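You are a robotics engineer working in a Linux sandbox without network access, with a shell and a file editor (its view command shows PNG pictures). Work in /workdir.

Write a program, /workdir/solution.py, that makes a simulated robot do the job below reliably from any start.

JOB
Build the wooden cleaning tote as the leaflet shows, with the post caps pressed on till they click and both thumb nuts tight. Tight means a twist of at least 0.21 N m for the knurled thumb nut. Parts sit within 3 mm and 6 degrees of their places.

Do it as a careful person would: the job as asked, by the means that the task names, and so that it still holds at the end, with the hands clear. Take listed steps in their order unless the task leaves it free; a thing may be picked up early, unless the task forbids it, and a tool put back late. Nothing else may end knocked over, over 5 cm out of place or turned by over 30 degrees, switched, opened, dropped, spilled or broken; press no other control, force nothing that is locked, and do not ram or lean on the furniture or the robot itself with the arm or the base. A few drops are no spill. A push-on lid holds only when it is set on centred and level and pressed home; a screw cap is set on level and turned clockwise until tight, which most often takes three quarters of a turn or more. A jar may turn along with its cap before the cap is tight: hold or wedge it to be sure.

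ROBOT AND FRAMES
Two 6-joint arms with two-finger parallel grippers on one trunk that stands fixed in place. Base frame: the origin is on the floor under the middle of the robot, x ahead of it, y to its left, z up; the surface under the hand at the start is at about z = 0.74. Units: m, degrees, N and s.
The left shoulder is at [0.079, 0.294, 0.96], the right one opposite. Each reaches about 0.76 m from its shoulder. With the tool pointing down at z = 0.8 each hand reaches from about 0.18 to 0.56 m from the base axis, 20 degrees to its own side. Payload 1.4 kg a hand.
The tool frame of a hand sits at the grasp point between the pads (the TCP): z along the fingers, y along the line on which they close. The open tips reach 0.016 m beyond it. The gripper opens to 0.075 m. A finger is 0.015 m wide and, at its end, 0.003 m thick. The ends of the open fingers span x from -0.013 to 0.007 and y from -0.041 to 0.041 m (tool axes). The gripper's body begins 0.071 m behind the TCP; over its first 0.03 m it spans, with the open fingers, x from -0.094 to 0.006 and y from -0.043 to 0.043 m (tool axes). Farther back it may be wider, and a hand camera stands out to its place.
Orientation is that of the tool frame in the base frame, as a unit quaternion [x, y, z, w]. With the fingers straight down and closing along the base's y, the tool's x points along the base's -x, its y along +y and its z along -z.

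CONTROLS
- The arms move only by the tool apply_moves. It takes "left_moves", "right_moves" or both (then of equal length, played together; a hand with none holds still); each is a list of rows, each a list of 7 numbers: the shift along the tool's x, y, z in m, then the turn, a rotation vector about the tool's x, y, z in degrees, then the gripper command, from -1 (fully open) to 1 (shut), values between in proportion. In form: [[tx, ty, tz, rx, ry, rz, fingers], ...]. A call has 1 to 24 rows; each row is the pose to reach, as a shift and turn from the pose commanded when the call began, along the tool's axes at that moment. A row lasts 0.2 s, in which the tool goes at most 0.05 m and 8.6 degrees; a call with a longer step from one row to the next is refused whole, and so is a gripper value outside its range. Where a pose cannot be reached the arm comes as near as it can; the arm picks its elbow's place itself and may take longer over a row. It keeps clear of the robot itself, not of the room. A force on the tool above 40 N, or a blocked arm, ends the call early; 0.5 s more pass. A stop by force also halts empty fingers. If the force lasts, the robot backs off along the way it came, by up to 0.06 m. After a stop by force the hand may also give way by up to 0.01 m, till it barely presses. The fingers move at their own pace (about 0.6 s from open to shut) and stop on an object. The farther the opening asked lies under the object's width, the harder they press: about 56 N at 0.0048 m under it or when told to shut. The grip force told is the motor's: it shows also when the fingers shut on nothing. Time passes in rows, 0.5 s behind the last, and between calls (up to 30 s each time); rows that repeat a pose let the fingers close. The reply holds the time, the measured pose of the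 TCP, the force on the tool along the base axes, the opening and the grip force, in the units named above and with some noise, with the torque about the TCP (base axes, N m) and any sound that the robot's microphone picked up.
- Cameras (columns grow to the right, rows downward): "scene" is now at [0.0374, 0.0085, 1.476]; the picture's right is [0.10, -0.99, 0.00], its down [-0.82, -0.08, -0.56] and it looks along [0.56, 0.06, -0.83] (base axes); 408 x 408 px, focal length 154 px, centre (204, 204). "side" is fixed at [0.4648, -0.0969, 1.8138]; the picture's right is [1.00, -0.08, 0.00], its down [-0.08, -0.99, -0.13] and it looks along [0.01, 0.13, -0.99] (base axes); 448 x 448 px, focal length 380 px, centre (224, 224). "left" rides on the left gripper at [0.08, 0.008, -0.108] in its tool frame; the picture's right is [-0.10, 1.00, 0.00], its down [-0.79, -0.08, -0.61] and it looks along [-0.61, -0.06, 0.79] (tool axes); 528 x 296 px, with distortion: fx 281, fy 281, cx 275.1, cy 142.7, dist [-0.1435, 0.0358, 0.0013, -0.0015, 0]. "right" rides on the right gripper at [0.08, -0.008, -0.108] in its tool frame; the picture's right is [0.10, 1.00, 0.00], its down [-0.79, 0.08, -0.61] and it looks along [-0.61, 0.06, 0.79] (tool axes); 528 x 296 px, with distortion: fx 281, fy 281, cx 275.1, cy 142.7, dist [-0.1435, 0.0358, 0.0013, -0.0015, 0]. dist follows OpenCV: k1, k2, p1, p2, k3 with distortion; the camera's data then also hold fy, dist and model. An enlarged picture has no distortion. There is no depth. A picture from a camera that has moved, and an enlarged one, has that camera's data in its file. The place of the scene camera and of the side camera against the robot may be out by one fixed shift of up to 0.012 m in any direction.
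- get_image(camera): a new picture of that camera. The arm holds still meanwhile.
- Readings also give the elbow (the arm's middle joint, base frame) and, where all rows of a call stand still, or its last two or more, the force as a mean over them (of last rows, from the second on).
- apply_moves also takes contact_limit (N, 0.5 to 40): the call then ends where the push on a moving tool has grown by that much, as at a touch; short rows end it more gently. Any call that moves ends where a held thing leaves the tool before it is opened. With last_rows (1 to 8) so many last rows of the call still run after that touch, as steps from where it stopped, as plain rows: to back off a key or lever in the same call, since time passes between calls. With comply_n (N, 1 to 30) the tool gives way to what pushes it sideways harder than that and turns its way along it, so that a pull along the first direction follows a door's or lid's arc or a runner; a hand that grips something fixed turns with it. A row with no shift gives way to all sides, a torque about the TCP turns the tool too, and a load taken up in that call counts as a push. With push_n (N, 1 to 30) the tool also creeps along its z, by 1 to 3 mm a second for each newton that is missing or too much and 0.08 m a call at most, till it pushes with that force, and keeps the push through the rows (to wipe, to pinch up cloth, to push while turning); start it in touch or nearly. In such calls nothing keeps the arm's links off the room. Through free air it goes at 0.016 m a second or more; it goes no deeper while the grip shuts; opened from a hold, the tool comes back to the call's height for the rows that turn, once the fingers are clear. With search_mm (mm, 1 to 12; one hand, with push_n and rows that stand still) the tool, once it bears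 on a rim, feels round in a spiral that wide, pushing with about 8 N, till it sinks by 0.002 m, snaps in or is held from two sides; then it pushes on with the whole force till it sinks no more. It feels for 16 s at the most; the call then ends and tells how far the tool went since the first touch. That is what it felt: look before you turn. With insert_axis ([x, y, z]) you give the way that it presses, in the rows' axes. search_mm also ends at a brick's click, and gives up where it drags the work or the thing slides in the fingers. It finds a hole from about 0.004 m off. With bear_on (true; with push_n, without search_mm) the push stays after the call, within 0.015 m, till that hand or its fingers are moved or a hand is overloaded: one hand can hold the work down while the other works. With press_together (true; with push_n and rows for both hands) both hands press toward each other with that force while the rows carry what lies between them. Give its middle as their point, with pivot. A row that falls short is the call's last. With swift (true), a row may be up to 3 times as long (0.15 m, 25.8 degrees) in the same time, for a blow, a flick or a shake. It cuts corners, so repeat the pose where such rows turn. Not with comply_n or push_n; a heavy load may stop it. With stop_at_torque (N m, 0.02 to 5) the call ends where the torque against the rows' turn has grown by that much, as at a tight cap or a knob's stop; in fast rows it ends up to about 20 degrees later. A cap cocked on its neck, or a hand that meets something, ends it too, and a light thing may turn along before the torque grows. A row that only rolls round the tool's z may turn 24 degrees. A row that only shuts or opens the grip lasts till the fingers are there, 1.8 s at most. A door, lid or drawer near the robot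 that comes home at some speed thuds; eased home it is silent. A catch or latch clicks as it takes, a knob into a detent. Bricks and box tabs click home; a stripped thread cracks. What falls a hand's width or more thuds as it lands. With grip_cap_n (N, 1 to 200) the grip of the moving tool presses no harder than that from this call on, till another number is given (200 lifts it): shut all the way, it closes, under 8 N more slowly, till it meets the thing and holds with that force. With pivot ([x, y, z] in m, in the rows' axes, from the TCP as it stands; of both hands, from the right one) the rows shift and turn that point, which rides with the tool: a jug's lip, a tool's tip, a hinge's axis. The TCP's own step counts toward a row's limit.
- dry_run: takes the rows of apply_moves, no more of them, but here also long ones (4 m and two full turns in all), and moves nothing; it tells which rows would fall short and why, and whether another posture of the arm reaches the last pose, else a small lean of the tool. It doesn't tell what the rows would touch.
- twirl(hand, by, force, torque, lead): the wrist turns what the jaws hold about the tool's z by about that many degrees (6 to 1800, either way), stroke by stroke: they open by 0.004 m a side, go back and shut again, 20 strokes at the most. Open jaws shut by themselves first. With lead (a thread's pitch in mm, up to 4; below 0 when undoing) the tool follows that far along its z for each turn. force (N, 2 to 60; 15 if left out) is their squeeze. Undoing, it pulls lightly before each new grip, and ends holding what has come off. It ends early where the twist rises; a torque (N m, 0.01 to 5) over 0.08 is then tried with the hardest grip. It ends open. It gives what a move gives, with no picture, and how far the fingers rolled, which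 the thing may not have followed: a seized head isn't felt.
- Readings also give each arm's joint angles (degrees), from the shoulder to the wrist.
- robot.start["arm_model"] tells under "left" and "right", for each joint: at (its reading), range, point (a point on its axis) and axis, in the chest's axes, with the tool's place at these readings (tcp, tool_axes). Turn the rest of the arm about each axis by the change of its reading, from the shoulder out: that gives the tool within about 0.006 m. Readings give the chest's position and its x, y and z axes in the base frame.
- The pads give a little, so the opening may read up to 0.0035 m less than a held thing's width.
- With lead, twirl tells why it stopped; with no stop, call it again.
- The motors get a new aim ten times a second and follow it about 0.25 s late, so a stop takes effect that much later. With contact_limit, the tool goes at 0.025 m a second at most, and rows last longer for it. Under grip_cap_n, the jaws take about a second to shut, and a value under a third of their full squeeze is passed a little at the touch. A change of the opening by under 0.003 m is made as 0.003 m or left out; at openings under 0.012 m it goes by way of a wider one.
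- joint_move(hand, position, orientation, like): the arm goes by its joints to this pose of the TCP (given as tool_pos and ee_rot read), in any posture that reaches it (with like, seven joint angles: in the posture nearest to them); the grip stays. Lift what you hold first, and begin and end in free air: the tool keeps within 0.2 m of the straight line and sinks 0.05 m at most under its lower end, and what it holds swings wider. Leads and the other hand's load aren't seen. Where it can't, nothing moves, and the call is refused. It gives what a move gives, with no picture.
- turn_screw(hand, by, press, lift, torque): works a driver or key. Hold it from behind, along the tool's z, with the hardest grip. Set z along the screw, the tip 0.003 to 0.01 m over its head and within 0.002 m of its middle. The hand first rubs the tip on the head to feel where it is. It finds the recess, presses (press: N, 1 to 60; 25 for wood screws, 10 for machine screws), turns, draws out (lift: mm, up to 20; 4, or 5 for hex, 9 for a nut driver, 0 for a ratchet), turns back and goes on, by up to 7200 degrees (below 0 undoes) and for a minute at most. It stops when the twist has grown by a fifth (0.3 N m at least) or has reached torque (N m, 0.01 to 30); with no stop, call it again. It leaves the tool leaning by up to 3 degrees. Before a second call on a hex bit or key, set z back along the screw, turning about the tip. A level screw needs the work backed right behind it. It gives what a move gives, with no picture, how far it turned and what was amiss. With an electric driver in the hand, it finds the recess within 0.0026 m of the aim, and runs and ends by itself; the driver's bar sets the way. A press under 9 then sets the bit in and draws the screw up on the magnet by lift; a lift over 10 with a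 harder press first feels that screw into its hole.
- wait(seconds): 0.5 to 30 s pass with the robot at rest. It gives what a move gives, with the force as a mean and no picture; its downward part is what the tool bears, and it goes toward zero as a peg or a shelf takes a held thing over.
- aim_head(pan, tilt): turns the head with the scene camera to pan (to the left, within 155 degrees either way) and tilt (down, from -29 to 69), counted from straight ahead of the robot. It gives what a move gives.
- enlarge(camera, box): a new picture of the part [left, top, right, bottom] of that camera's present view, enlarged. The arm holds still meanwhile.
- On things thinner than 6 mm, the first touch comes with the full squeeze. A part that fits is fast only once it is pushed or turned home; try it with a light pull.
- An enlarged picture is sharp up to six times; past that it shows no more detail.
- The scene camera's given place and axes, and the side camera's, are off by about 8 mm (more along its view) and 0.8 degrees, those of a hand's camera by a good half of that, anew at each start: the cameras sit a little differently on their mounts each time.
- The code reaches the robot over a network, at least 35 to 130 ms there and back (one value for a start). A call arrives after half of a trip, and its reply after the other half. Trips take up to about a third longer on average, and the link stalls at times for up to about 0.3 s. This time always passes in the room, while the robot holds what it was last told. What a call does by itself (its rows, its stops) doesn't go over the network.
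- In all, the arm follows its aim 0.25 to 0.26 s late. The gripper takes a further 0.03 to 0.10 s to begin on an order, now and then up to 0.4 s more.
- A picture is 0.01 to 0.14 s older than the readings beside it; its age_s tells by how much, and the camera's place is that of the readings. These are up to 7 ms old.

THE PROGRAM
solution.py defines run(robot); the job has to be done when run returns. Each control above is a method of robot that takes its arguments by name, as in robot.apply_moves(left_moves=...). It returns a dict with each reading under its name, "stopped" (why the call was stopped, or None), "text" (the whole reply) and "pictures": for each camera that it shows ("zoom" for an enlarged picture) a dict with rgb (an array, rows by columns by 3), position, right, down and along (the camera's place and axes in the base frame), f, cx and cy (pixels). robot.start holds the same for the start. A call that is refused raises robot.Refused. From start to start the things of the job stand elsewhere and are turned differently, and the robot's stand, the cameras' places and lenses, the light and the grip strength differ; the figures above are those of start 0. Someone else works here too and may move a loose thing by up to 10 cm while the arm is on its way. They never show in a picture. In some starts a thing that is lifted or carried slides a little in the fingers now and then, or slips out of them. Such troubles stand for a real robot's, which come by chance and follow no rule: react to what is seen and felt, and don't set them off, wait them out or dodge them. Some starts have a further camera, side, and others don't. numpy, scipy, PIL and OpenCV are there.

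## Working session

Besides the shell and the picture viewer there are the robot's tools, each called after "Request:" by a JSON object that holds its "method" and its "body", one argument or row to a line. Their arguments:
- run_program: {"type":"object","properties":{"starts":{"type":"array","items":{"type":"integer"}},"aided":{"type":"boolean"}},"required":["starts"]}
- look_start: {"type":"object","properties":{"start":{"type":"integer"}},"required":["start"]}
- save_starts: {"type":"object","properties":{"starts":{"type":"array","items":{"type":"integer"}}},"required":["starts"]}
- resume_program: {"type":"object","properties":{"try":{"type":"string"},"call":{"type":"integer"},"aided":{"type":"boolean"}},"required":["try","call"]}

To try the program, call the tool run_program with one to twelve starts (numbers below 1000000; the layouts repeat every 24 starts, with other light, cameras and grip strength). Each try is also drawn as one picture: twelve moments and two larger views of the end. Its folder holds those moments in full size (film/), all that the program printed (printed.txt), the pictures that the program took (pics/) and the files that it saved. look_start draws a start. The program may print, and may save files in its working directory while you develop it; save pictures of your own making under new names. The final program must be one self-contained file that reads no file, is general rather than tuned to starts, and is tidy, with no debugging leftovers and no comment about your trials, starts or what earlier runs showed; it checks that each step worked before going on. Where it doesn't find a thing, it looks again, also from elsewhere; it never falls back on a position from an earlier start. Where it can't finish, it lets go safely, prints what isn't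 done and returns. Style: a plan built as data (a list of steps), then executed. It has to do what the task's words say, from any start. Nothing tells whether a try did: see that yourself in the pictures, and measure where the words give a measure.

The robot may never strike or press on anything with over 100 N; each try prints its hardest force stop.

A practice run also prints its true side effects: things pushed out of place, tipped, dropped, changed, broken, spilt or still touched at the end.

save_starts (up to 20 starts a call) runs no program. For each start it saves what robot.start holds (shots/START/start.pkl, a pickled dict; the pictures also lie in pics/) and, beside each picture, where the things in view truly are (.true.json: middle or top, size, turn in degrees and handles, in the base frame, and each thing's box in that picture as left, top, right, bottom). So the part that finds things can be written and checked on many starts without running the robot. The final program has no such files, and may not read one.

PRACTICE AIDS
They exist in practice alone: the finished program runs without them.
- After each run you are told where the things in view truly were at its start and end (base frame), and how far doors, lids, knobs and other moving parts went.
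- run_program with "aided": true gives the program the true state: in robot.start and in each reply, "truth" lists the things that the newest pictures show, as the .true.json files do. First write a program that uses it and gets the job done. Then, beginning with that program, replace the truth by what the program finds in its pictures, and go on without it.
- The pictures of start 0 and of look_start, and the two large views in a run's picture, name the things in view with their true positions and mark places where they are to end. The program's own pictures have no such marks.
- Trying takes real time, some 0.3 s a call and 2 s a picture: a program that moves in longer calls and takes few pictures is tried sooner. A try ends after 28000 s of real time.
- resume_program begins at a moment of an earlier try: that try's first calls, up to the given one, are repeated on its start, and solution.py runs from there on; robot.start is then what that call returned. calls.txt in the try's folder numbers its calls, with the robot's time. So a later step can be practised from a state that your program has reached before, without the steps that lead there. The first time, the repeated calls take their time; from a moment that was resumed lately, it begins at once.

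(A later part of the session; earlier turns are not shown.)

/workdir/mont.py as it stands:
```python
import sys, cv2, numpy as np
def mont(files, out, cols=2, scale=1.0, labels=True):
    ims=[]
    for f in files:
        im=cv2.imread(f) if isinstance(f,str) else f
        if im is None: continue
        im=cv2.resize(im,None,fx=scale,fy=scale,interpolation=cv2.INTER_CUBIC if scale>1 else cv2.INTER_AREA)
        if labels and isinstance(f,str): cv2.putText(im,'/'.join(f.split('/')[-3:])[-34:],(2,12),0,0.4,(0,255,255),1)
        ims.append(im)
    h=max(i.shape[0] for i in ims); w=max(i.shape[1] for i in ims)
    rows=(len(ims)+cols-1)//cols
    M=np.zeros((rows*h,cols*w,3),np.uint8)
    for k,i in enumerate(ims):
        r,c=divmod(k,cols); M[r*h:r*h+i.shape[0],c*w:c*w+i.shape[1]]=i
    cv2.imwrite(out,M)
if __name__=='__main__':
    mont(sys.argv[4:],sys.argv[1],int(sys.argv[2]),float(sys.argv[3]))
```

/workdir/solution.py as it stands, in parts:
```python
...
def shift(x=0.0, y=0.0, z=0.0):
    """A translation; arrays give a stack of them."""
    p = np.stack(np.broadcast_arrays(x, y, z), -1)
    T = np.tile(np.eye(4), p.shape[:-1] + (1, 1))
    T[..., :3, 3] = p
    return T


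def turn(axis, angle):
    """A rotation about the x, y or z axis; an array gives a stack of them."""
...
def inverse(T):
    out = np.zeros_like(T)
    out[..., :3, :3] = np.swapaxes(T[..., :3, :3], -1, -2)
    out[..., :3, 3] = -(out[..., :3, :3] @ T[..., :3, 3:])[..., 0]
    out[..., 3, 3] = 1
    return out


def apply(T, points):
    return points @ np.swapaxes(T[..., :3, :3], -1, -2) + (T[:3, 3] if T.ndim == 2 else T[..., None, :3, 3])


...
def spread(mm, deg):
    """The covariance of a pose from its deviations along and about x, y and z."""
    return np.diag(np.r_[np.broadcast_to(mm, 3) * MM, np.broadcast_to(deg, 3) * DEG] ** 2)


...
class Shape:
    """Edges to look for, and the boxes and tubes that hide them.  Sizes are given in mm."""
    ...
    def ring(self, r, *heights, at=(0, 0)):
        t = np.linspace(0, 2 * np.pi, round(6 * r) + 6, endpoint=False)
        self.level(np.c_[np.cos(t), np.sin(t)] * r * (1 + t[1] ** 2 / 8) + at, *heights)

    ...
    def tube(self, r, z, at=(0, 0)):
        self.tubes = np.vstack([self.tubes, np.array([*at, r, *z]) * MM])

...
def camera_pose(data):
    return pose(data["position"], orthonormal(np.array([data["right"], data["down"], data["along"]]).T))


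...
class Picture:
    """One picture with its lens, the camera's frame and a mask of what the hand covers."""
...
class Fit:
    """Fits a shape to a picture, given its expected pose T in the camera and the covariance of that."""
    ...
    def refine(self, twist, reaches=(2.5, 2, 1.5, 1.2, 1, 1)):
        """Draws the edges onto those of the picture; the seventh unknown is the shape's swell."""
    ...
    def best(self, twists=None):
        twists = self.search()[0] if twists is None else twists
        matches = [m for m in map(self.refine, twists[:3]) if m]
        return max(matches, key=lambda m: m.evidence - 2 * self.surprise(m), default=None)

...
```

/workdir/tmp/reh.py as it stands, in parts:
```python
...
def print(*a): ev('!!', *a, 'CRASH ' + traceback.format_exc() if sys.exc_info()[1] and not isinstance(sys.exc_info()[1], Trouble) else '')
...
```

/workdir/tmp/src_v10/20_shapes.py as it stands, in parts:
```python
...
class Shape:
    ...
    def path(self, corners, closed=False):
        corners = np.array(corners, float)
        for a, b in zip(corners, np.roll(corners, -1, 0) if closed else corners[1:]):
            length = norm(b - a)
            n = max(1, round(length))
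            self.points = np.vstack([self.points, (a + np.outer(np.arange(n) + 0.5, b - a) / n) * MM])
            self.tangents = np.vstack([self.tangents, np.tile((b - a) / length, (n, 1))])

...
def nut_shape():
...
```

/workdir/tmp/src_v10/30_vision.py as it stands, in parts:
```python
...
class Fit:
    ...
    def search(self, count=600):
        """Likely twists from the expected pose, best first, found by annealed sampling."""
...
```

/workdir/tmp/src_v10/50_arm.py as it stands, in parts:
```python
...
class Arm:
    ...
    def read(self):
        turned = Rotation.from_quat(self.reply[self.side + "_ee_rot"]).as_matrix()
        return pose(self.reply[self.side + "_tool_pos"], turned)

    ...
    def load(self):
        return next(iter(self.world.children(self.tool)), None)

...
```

```bash
cd /workdir && cat > tmp/nutview.py <<'E'
import pickle,cv2,numpy as np,sys
sys.path.insert(0,'/workdir')
from mont import mont
r=pickle.load(open('tmp/nutset.pkl','rb'))
keys=['028_','029_','start226','start227','start220','start206','start207','start308']
ims=[]
for i,x in enumerate(r):
    if not any(k in x['f'] for k in keys): continue
    X,Y,w,h=x['box']; im=cv2.imread(x['f']); s=max(w,h)*0.62; M=np.array([[48/s,0,48-48/s*(X+w/2)],[0,48/s,48-48/s*(Y+h/2)]])
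    c=cv2.warpAffine(im,M,(96,96),flags=cv2.INTER_AREA); c=(255*(c/255.)**.65).astype(np.uint8)
    cv2.putText(c,str(i),(1,10),0,.38,(255,255,255),1); ims.append(c)
print(len(ims)); mont(ims,'tmp/m.png',20,1.0)
E
python3 tmp/nutview.py
```

```text
218
```

View /workdir/tmp/m.png

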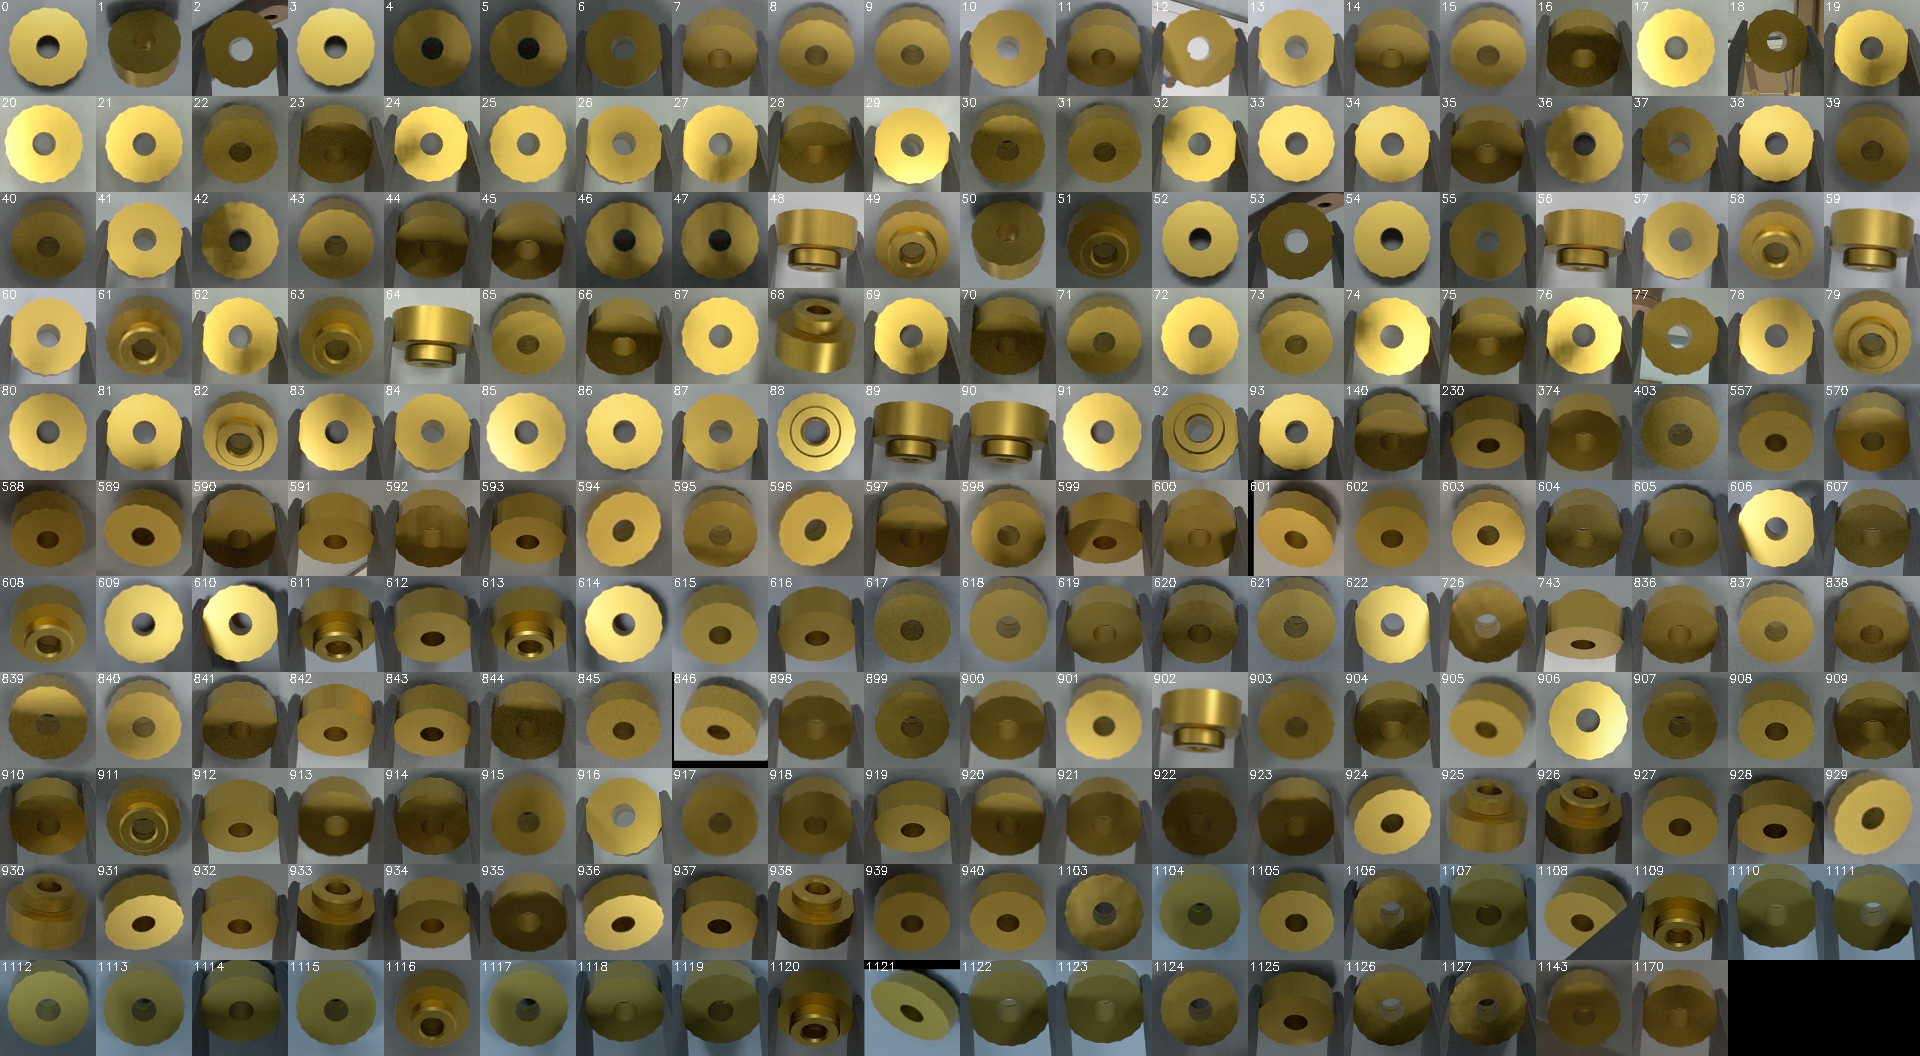

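```bash
cd /workdir && cat > tmp/nv2.py <<'E'
import pickle,cv2,numpy as np,sys
sys.path.insert(0,'/workdir')
from mont import mont
r=pickle.load(open('tmp/nutset.pkl','rb'))
ims=[]
for i in (48,59,64,902,88,92,925,930,1116,1109,608,611):
    x=r[i]; print(i,x['f'],round(x['dist'],3),x['box'])
    X,Y,w,h=x['box']; im=cv2.imread(x['f']); s=max(w,h)*0.62; M=np.array([[200/s,0,200-200/s*(X+w/2)],[0,200/s,200-200/s*(Y+h/2)]])
    c=cv2.warpAffine(im,M,(400,400),flags=cv2.INTER_CUBIC); c=(255*(c/255.)**.65).astype(np.uint8)
    cv2.putText(c,str(i),(1,14),0,.5,(255,255,255),1); ims.append(c)
mont(ims,'tmp/m.png',4,1.0)
E
python3 tmp/nv2.py; cat runs/034_start207/printed.txt
```

```text
48 /workdir/runs/029_start14/pics/140_zoom.png 0.143 (np.int32(202), np.int32(100), np.int32(122), np.int32(96))
59 /workdir/runs/029_start2/pics/237_zoom.png 0.147 (np.int32(207), np.int32(101), np.int32(120), np.int32(95))
64 /workdir/runs/029_start20/pics/245_zoom.png 0.151 (np.int32(201), np.int32(99), np.int32(124), np.int32(98))
902 /workdir/runs/036_start226/pics/1089_zoom.png 0.143 (np.int32(203), np.int32(100), np.int32(123), np.int32(99))
88 /workdir/runs/029_start5/pics/225_zoom.png 0.179 (np.int32(222), np.int32(95), np.int32(88), np.int32(89))
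92 /workdir/runs/029_start5/pics/220_zoom.png 0.137 (np.int32(199), np.int32(86), np.int32(130), np.int32(129))
925 /workdir/runs/036_start227/pics/1168_zoom.png 0.187 (np.int32(220), np.int32(115), np.int32(93), np.int32(87))
930 /workdir/runs/036_start227/pics/1184_zoom.png 0.181 (np.int32(226), np.int32(128), np.int32(81), np.int32(78))
1116 /workdir/runs/037_start308/pics/854_zoom.png 0.172 (np.int32(257), np.int32(110), np.int32(94), np.int32(98))
1109 /workdir/runs/037_start308/pics/862_zoom.png 0.139 (np.int32(200), np.int32(93), np.int32(131), np.int32(130))
608 /workdir/runs/034_start207/pics/870_zoom.png 0.172 (np.int32(219), np.int32(111), np.int32(95), np.int32(98))
611 /workdir/runs/034_start207/pics/881_zoom.png 0.14 (np.int32(196), np.int32(93), np.int32(135), np.int32(130))
screw on the thumb nut 1: the arm was stopped in row 7 (left hand): the held thing left the tool; the commanded pose is now the measured one
The thumb nut 1 bears 0.46 N m.
The thumb nut 2 bears 0.45 N m.
The tote is built.
```

View /workdir/tmp/m.png

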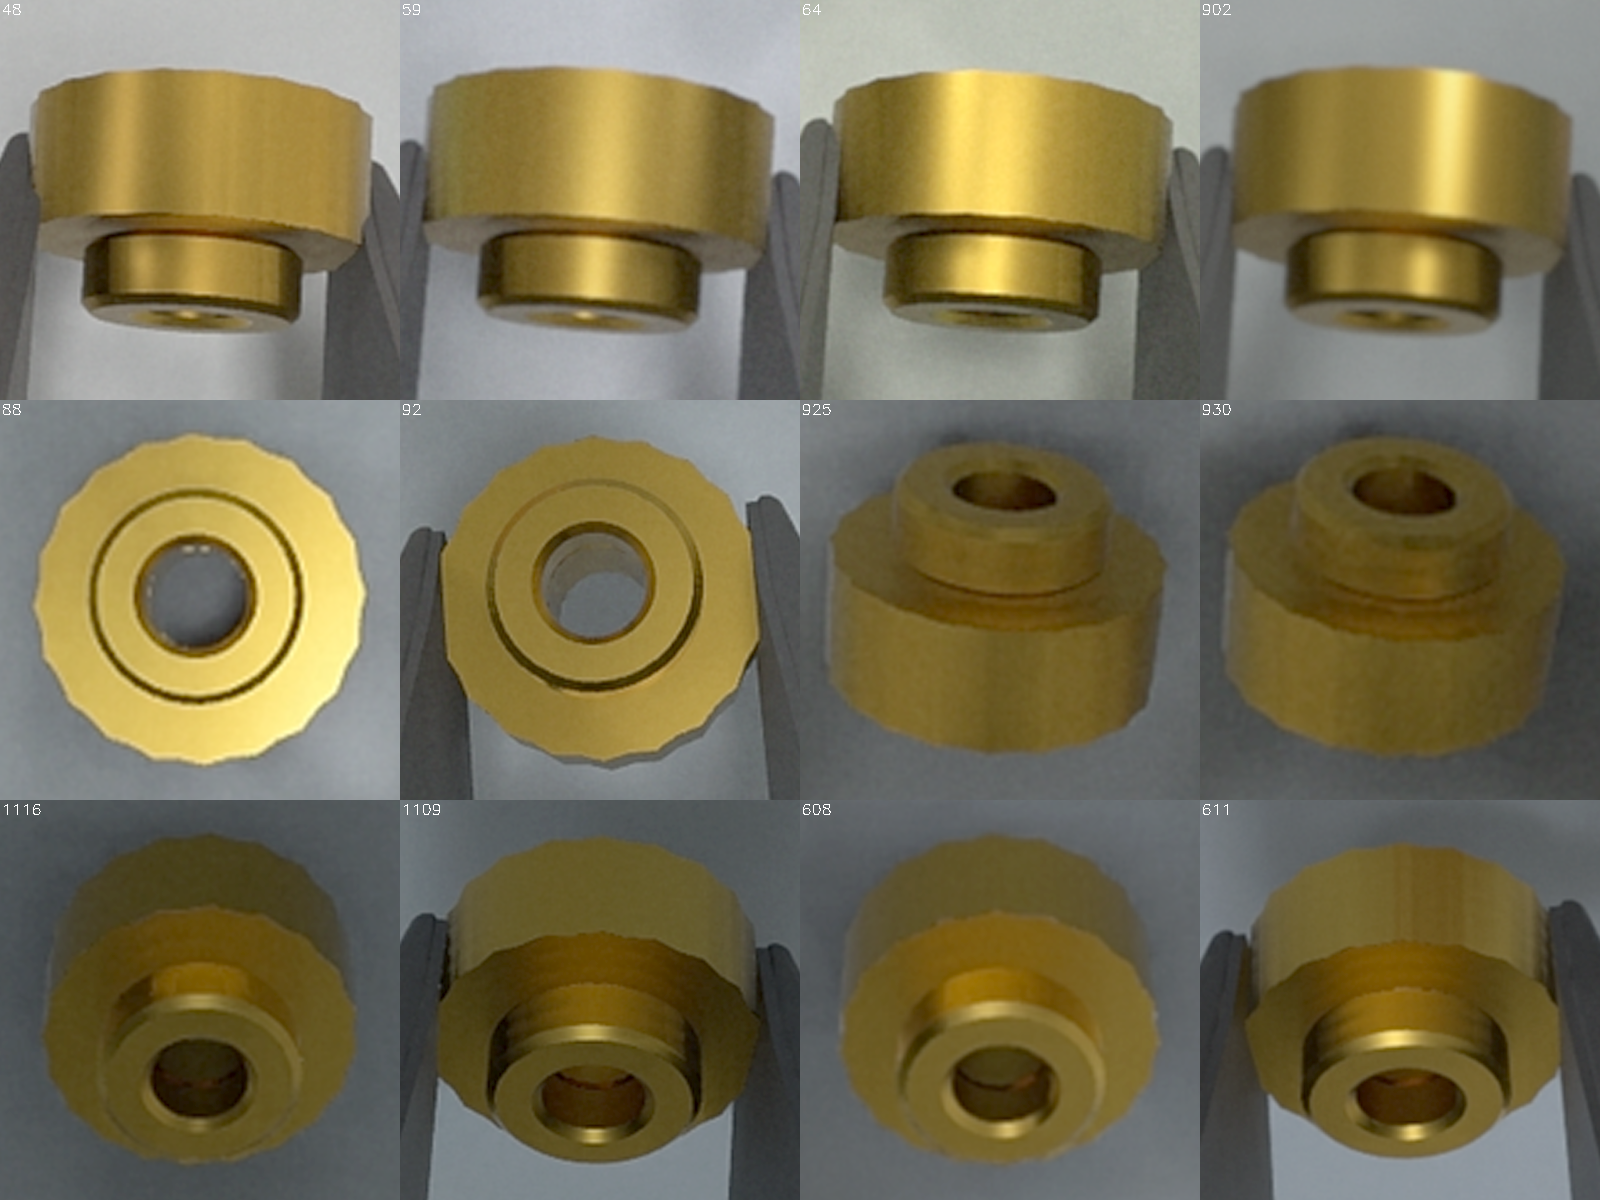

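```bash
cd /workdir && cat > tmp/nutfit.py <<'E'
import pickle,sys,itertools
sys.path.insert(0,'/workdir')
from solution import *
r=pickle.load(open('/workdir/tmp/nutset.pkl','rb'))
class Cam: cast=None
def shape(hc=5.6,rc=9,hole=4.4,low=-3.6,foot=True,h2=None):
    s = Shape(list(itertools.product((-8, 8), (-8, 0, 8), (0, 5))))
    s.tube(13.9, (low, 7.5)); s.tube(rc, (low-hc, low)); s.ring(14, low, 7.5); s.ring(rc, low-hc)
    if foot: s.ring(rc+.05,low-.2)
    s.ring(hole, 7.5); s.ring(h2 or hole, low-hc)
    return s
def load(i):
    x=r[i]; d=dict(x['cam']); d['rgb']=cv2.imread(x['f'])[:,:,::-1]
    return Picture(d,Cam()),camera_pose(d),x['p']
OVER=[49,51,58,61,63,79,82,88,92,608,611,613,911,1109,1116,1120,48,56,59,64,89,90,902]
if __name__=='__main__':
    data=[]
    for i in OVER:
        pic,C,p=load(i); T=inverse(C)@shift(*apply(C,p))@turn('x',np.pi)
        m=max((Fit(pic,shape(),T,spread((2.5,2.5,4),(4,4,.1))).best() for _ in range(2)),key=lambda m:m.evidence); data.append((pic,m.T))
    print([round(Fit(p,shape(),T,spread(1,(2,2,.1))).refine(np.zeros(6)).score,2) for p,T in data])
    def ev(**k):
        s=shape(**k); ms=[Fit(p,s,T,spread(1,(2,2,.1))).refine(np.zeros(6),(3,2.5,2,1.5,1.2,1,1)) for p,T in data]
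        print(k,'%.3f %.0f'%(np.mean([m.score for m in ms]),np.mean([m.evidence for m in ms])))
    for hc in(3.9,4.5,5,5.4,5.8,6.2,6.6): ev(hc=hc)
    for rc in(8.4,8.6,8.8,9.2): ev(rc=rc)
    for h in(4,4.2,4.6,4.8,5): ev(h2=h)
    for low in(-3,-3.3,-4,-4.4): ev(low=low)
    ev(foot=False)
E
time python3 tmp/nutfit.py; grep -h -A3 " grip 2[78]" runs/036_*/out.txt | grep "see#.* nut" | head -24 | cut -c1-120; ls runs/034_start207/pics | grep png | sort -n | awk -F_ '$1>860 && $1<1010' | tr '\n' ' '
```

```text
[np.float64(0.76), np.float64(0.7), np.float64(0.68), np.float64(0.67), np.float64(0.67), np.float64(0.73), np.float64(0.76), np.float64(0.81), np.float64(0.73), np.float64(0.67), np.float64(0.63), np.float64(0.62), np.float64(0.77), np.float64(0.66), np.float64(0.69), np.float64(0.64), np.float64(0.29), np.float64(0.32), np.float64(0.27), np.float64(0.32), np.float64(0.28), np.float64(0.29), np.float64(0.23)]
{'hc': 3.9} 0.526 230
{'hc': 4.5} 0.556 260
{'hc': 5} 0.588 299
{'hc': 5.4} 0.588 299
{'hc': 5.8} 0.563 272
{'hc': 6.2} 0.528 232
{'hc': 6.6} 0.516 221
{'rc': 8.4} 0.513 217
{'rc': 8.6} 0.516 221
{'rc': 8.8} 0.537 243
{'rc': 9.2} 0.547 259
{'h2': 4} 0.554 262
{'h2': 4.2} 0.577 287
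{'h2': 4.6} 0.550 262
{'h2': 4.8} 0.541 253
{'h2': 5} 0.544 256
{'low': -3} 0.558 266
{'low': -3.3} 0.570 282
{'low': -4} 0.575 285
{'low': -4.4} 0.560 269
{'foot': False} 0.596 276
[ 785 1125]   see#294 nut True s0.76 e257 su0 tier0/3 yellow d [-0.8  0.  -0.3  0.1  0.1 -0. ] 
[ 787 1128]   see#295 nut True s0.73 e243 su0 tier0/3 yellow d [ 0.1 -0.  -0.1 -0.  -0.1  0. ] 
[ 993 1481]   see#352 nut True s0.74 e244 su1 tier0/3 yellow d [-0.5 -0.1  0.8 -0.2 -0.1  0. ] 
[ 995 1484]   see#353 nut True s0.79 e271 su0 tier0/3 yellow d [-0.  -0.  -0.  -0.1 -0.1 -0. ] 
[1025 1545]   see#363 nut True s0.55 e220 su2 tier0/3 yellow d [-0.6 -0.1  6.   0.2 -0.1  0. ] 
[1027 1548]   see#364 nut True s0.61 e266 su1 tier0/3 yellow d [-0.2  0.1 -0.  -0.  -0.1 -0. ] 
[1049 1587]   see#370 nut True s0.76 e271 su0 tier0/3 yellow d [-0.1  0.1 -0.4 -0.1  0.  -0. ] 
[1051 1589]   see#371 nut True s0.79 e287 su1 tier0/3 yellow d [ 0.  -0.  -0.1 -0.3  0.  -0. ] 
[1072 1616]   see#377 nut True s0.78 e260 su3 tier0/3 yellow d [ 1.4 -0.1  1.5 -0.8 -0.2 -0. ] 
[1074 1618]   see#378 nut True s0.78 e261 su0 tier0/3 yellow d [ 0.   0.  -0.  -0.1  0.1  0. ] 
[1116 1728]   see#407 nut True s0.57 e224 su9 tier0/3 yellow d [-2.6 -0.1 -3.   0.3  3.1 -0. ] 
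[1118 1731]   see#408 nut True s0.57 e212 su0 tier0/3 yellow d [-0.  0.  0.  0.  0. -0.] 
[1154 1793]   see#421 nut True s0.71 e227 su5 tier0/3 yellow d [-1.9 -0.   2.8  0.4  0.   0. ] 
[1156 1796]   see#422 nut True s0.79 e259 su0 tier0/3 yellow d [ 0.1 -0.  -0.1  0.   0.1 -0. ] 
[ 812 1197]   see#312 nut True s0.76 e252 su2 tier0/3 yellow d [ 1.4 -0.   1.8 -0.3  0.3  0. ] 
[ 814 1199]   see#313 nut True s0.86 e309 su0 tier0/1 yellow d [ 0.  -0.  -0.   0.  -0.1 -0. ] 
861_zoom.png 862_zoom.png 863_zoom.png 864_zoom.png 865_zoom.png 866_zoom.png 869_left.png 870_zoom.png 879_zoom.png 881_zoom.png 884_left.png 885_zoom.png 890_zoom.png 901_left.png 902_zoom.png 920_left.png 921_zoom.png 930_zoom.png 932_zoom.png 935_zoom.png 942_zoom.png 945_left.png 946_zoom.png 951_zoom.png 953_zoom.png 955_left.png 956_zoom.png 960_zoom.png 973_left.png 974_zoom.png 982_zoom.png 990_zoom.png 998_zoom.png 1008_zoom.png 
real	0m14.380s
user	0m16.957s
sys	0m0.211s
```

```bash
cd /workdir && P=runs/034_start207/pics; L=$(ls $P | grep png | sort -n | tail -3 | sed "s#^#$P/#"); python3 mont.py tmp/m.png 4 0.8 $P/881_zoom.png $P/890_zoom.png $P/902_zoom.png $P/921_zoom.png $P/930_zoom.png $P/932_zoom.png $P/935_zoom.png $P/942_zoom.png $P/946_zoom.png $P/956_zoom.png $P/974_zoom.png $P/1008_zoom.png; sed -i 's/,48,56,59,64,89,90,902\]/]/; s/hc=5.6/hc=5.2/; s/for hc in(.*): ev/for hc in(3.9,4.8,5,5.2,5.4,5.6): ev/; s/for rc in(.*): ev/for rc in(8.8,8.9,9.1,9.2): ev/; s/for h in(.*): ev/for h in(4,4.1,4.2,4.3): ev/' tmp/nutfit.py; python3 tmp/nutfit.py | tail -n +2
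```

```text
{'hc': 3.9} 0.636 343
{'hc': 4.8} 0.704 417
{'hc': 5} 0.719 435
{'hc': 5.2} 0.721 440
{'hc': 5.4} 0.718 435
{'hc': 5.6} 0.700 417
{'rc': 8.8} 0.676 385
{'rc': 8.9} 0.705 419
{'rc': 9.1} 0.713 430
{'rc': 9.2} 0.673 389
{'h2': 4} 0.684 396
{'h2': 4.1} 0.700 415
{'h2': 4.2} 0.719 435
{'h2': 4.3} 0.730 448
{'low': -3} 0.695 407
{'low': -3.3} 0.713 431
{'low': -4} 0.723 438
{'low': -4.4} 0.701 417
{'foot': False} 0.757 426
```

View /workdir/tmp/m.png

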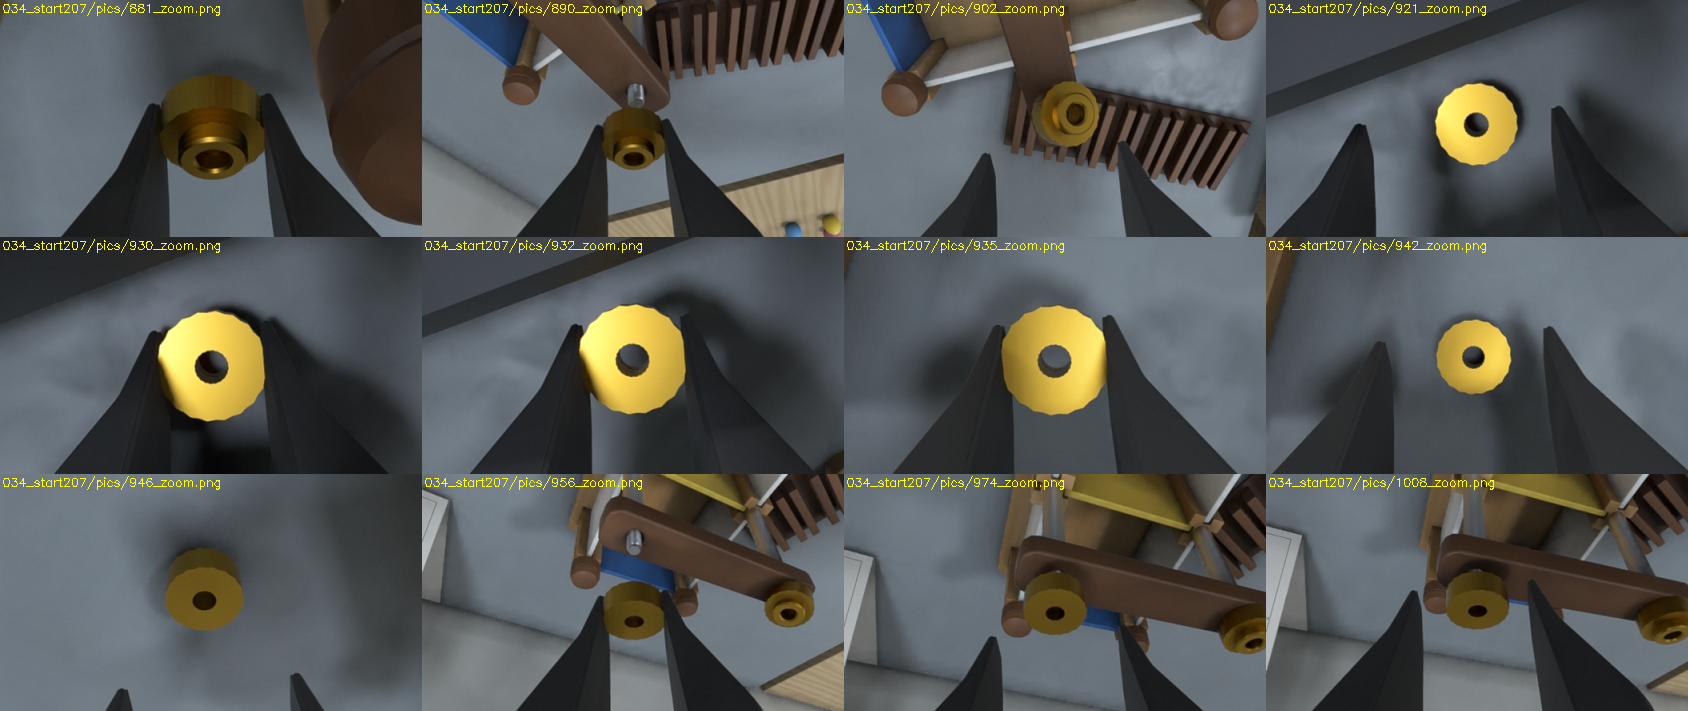

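```bash
cd /workdir && cat > tmp/nutcls.py <<'E'
import sys; sys.path.insert(0,'/workdir/tmp')
from nutfit import *
from multiprocessing import Pool
old=nut_shape(); new=shape(hc=5.2,hole=4.4,h2=4.35,foot=False); new2=shape(hc=5.2,hole=4.4,h2=4.35,foot=True)
SKIP=[48,56,59,64,89,90,902,1,50,68,925,930,926,933,938]
def one(i):
    pic,C,p=load(i); T=inverse(C)@shift(*apply(C,p))
    m=Fit(pic,old,T,spread((2.5,2.5,4),(3,3,.1))).best()
    if not m: return None
    out=[]
    for s in(old,new,new2):
        ms=[Fit(pic,s,m.T@U,spread((1.6,1.6,4),1.2)).best() for U in(np.eye(4),turn('x',np.pi))]
        out+=[ms[1].evidence/max(ms[0].evidence,1),ms[0].score,ms[1].score]
    return i,out
if __name__=='__main__':
    rng=np.random.default_rng(1)
    ids=OVER+[i for i in rng.permutation(len(r))[:200] if i not in OVER+SKIP]
    res=[x for x in Pool(2).map(one,ids) if x]
    for i,o in res[:len(OVER)]: print('over',i,np.round(o,2))
    for k in(0,3,6):
        print('upright, worst:',[(int(i),*np.round(o[k:k+3],2).tolist()) for i,o in sorted(res[len(OVER):],key=lambda x:-x[1][k])[:6]])
E
OMP_NUM_THREADS=1 OPENBLAS_NUM_THREADS=1 bash -c 'time python3 tmp/nutcls.py'; grep -h -B12 "turn_once True" runs/036_*/out.txt | grep "sight h" | awk '{print $(NF-5), $5}' | awk '{printf "%s ", $0}'; echo; grep -h "lower nut" runs/03[56]_*/out.txt | awk '{printf "%s/%s ", $(NF-2), $(NF-1)}'
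```

```text
over 49 [1.18 0.74 0.67 1.57 0.73 0.78 1.68 0.74 0.77]
over 51 [1.32 0.68 0.66 1.6  0.68 0.73 1.71 0.68 0.71]
over 58 [1.11 0.73 0.64 1.39 0.72 0.72 1.48 0.72 0.7 ]
over 61 [1.35 0.68 0.66 1.57 0.68 0.73 1.64 0.68 0.7 ]
over 63 [1.29 0.71 0.68 1.5  0.71 0.74 1.57 0.71 0.71]
over 79 [1.27 0.7  0.66 1.65 0.7  0.77 1.82 0.7  0.76]
over 82 [1.37 0.71 0.7  1.72 0.71 0.81 1.87 0.71 0.79]
over 88 [1.63 0.8  0.88 1.66 0.8  0.88 1.85 0.8  0.88]
over 92 [1.24 0.62 0.57 2.45 0.56 0.73 1.55 0.55 0.55]
over 608 [1.01 0.73 0.61 1.55 0.72 0.77 1.52 0.73 0.72]
over 611 [0.88 0.55 0.46 1.86 0.56 0.69 1.84 0.56 0.64]
over 613 [1.08 0.52 0.47 2.04 0.53 0.68 2.07 0.53 0.64]
over 911 [1.45 0.72 0.74 1.77 0.72 0.83 1.89 0.72 0.8 ]
over 1109 [0.99 0.6  0.51 1.99 0.59 0.75 2.   0.6  0.7 ]
over 1116 [0.99 0.75 0.62 1.46 0.75 0.78 1.45 0.75 0.72]
over 1120 [0.86 0.59 0.48 2.01 0.59 0.74 2.01 0.59 0.7 ]
upright, worst: [(674, 0.87, 0.62, 0.5), (424, 0.82, 0.72, 0.55), (44, 0.8, 0.58, 0.46), (459, 0.79, 0.77, 0.58), (728, 0.78, 0.87, 0.63), (983, 0.78, 0.75, 0.55)]
upright, worst: [(424, 0.87, 0.72, 0.56), (674, 0.86, 0.62, 0.49), (983, 0.79, 0.75, 0.55), (105, 0.79, 0.9, 0.64), (869, 0.77, 0.67, 0.5), (992, 0.76, 0.68, 0.51)]
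upright, worst: [(424, 0.83, 0.72, 0.52), (674, 0.8, 0.62, 0.46), (983, 0.75, 0.75, 0.51), (23, 0.74, 0.66, 0.47), (869, 0.73, 0.66, 0.47), (280, 0.73, 0.65, 0.46)]
2.3 h 2.6 2.6 1.7 h 1.0 1.0 1.0 h 1.1 1.1 1.5 h 0.9 0.9 2.3 h 1.2 1.2 0.8 h 1.9 h 0.4 h 0.3 0.3 2.1 2.1 1.0 1.0 1.6 h 1.3 1.3 -0.5 h 1.2 1.2 1.5 h 1.0 1.0 0.4 h 0.9 0.9 
True/7.9 True/8.3 False/8.9 False/9.5 True/8.0 True/8.2 True/7.6 True/7.4 False/10.1 False/8.7 False/9.2 True/7.4 False/9.9 False/9.1 False/9.1 False/12.9 True/8.3 True/7.8 True/7.5 True/8.2 True/7.7 True/7.9 False/8.7 True/6.8 False/8.6 False/9.6 True/8.3 True/7.4 True/7.8 True/8.0 True/8.0 False/9.9 True/8.0 True/8.1 False/9.9 True/8.2 True/7.9 True/7.4 True/8.1 True/7.4 True/8.3 True/8.0 True/8.2 True/8.1 False/9.2 True/8.1 True/8.2 True/8.2 real	0m47.641s
user	1m30.251s
sys	0m0.651s
```

```bash
cd /workdir && python3 - <<'E'
import glob,re
for f in sorted(glob.glob('/workdir/runs/03[0-6]*/out.txt')):
    L=open(f).read().split('\n')
    for i,l in enumerate(L):
        if 'lower nut' in l:
            seq=[]
            for m in L[i+1:i+12]:
                g=re.search(r'\]\s+\.(\d+) \[\s*(\S+)\s+(\S+)\s+(\S+?)\s*\] lag \[(.*?)\] F \[(.*?)\] M \[(.*?)\]',m)
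                if g: seq.append('.%s h%s xy%s,%s lag%s F%s M%.0f'%(g[1],g[4],g[2],g[3],g[5].split()[2],g[6].split()[2],float(g[7].split()[2])))
                else: break
            if len(seq)>2: print(f.split('/')[-2],l[:11],l.split()[-2],'|'.join(seq[:6]))
E
```

```text
030_start48 [1179 1706] 8.5 .17 h9. xy1.,1.8 lag-9.9 F5.1 M110|.1 h8.6 xy0.5,2.1 lag-4.5 F-5.3 M10|.3 h11.6 xy1.5,2.4 lag7.3 F-9.6 M110|.3 h9.5 xy2.3,3.6 lag-2.8 F2.2 M10
030_start48 [1338 2022] 9.3 .19 h8.7 xy-0.9,0.6 lag-7. F4.8 M100|.1 h8.2 xy-0.6,0.5 lag-2.3 F-4. M90|.3 h9.3 xy-0.6,-2.4 lag10.9 F-5.3 M40|.3 h8.6 xy-0.6,-2.5 lag-2.1 F3. M-40
030_start49 [1074 1662] 8.3 .16 h9. xy-2.5,1.9 lag-5.6 F3.7 M130|.2 h8.7 xy-1.9,1.6 lag-0.2 F-5.3 M80|.3 h11.1 xy-2.6,2.1 lag12.5 F-8.2 M20|.3 h10.2 xy-3.5,0.6 lag0.4 F4.4 M-30
030_start59 [ 889 1333] 9.2 .25 h8.5 xy0.2,-2.2 lag-6.3 F2.4 M70|.1 h8.4 xy-0.2,-1.3 lag-1.8 F-3.7 M60|.3 h11. xy0.9,-1. lag10.4 F-9.7 M20|.3 h8.6 xy1.8,0.3 lag0.5 F1. M-20
032_start102 [ 950 1467] 8.2 .31 h8.8 xy-0.9,0.8 lag-5.5 F4.4 M60|.2 h8.9 xy-1.1,0.6 lag-0.5 F-1. M10|.4 h13.2 xy-0.7,-3. lag10.3 F-7.5 M40|.3 h12. xy-0.4,-3.6 lag0.9 F2.5 M-40
032_start91 [ 852 1285] 11.6 .23 h9. xy0.4,0.5 lag-0.6 F0.8 M100|.1 h8.7 xy0.2,0.1 lag2.2 F-4.4 M100|.3 h9.5 xy1.,2.3 lag16. F-9.3 M20|.3 h9.6 xy2.,2.8 lag1.6 F2.1 M-40
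035_start201 [ 906 1369] 9.5 .31 h9.4 xy1.1,0.8 lag-1.8 F4. M60|.1 h9.3 xy0.7,1.1 lag3. F-2. M30|.4 h10.8 xy0.4,0.5 lag16.4 F-10. M100|.3 h9.8 xy0.9,-3.1 lag3.9 F2.2 M-30
035_start213 [ 834 1220] 10.1 .23 h9. xy0.5,-0. lag-1.6 F-2.1 M100|.1 h9.4 xy0.6,-0. lag2. F-2.1 M50|.4 h10. xy-0.3,0.3 lag16.4 F-8.7 M90|.3 h9.2 xy1.6,1.1 lag3. F3. M-40
035_start213 [1007 1541] 8.7 .31 h9.8 xy1.4,0.3 lag-7.1 F5.6 M90|.2 h9.7 xy1.7,-0.2 lag-1.2 F-2.4 M-20|.3 h13. xy-0.9,-3.9 lag10.2 F-6. M10|.3 h11. xy-0.2,-6.5 lag0.3 F1.5 M20
035_start216 [ 798 1122] 9.1 .19 h9.5 xy1.7,1.7 lag-8.8 F3.9 M40|.1 h9.7 xy1.5,1.9 lag-4. F-1.7 M40|.4 h11.2 xy0.2,1.5 lag10.1 F-7.9 M50|.3 h10.4 xy1.9,1.6 lag-2.9 F2.6 M-10
035_start216 [ 955 1432] 12.9 .20 h10.3 xy-3.3,2. lag-2.6 F-3.1 M110|.1 h10.4 xy-3.,1.9 lag-0.2 F-3.2 M20|.4 h10.8 xy-2.6,1.1 lag14.2 F-11. M130|.3 h10.5 xy-3.1,0.2 lag0.1 F2.4 M20
036_start219 [1000 1488] 9.6 .25 h8.5 xy-0.1,-1.3 lag2. F-1.7 M100|.1 h9. xy0.3,-1. lag5.2 F-4.7 M40|.4 h12.7 xy2.5,-0.5 lag17.2 F-8.6 M-20|.3 h11.4 xy1.2,-1.1 lag7. F-1. M0
036_start222 [ 991 1639] 9.9 .31 h9.1 xy-1.,0.9 lag-3. F3.1 M10|.1 h9.1 xy-1.3,0.6 lag0.6 F-0.8 M40|.4 h12.4 xy-1.3,-3.1 lag12.4 F-7.2 M20|.3 h10.7 xy-0.9,-3.5 lag2.3 F1.6 M-20
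036_start229 [ 976 1476] 8.0 .31 h8.4 xy-0.2,0. lag-3.6 F3.3 M90|.1 h8.6 xy-0.5,-0.3 lag1.1 F-1.1 M100|.4 h11. xy0.7,-2.2 lag13.7 F-8.5 M0|.3 h9.5 xy0.5,-2.2 lag2.7 F1.8 M-20
036_start253 [ 977 1520] 8.1 .30 h8.4 xy0.8,2.6 lag-6.4 F3.6 M100|.1 h8.9 xy-0.7,2.6 lag-2.4 F0. M80|.4 h11.5 xy-0.6,-0.5 lag10.4 F-7.5 M60|.3 h9.9 xy0.1,-0.8 lag-0.4 F1.2 M-40
```

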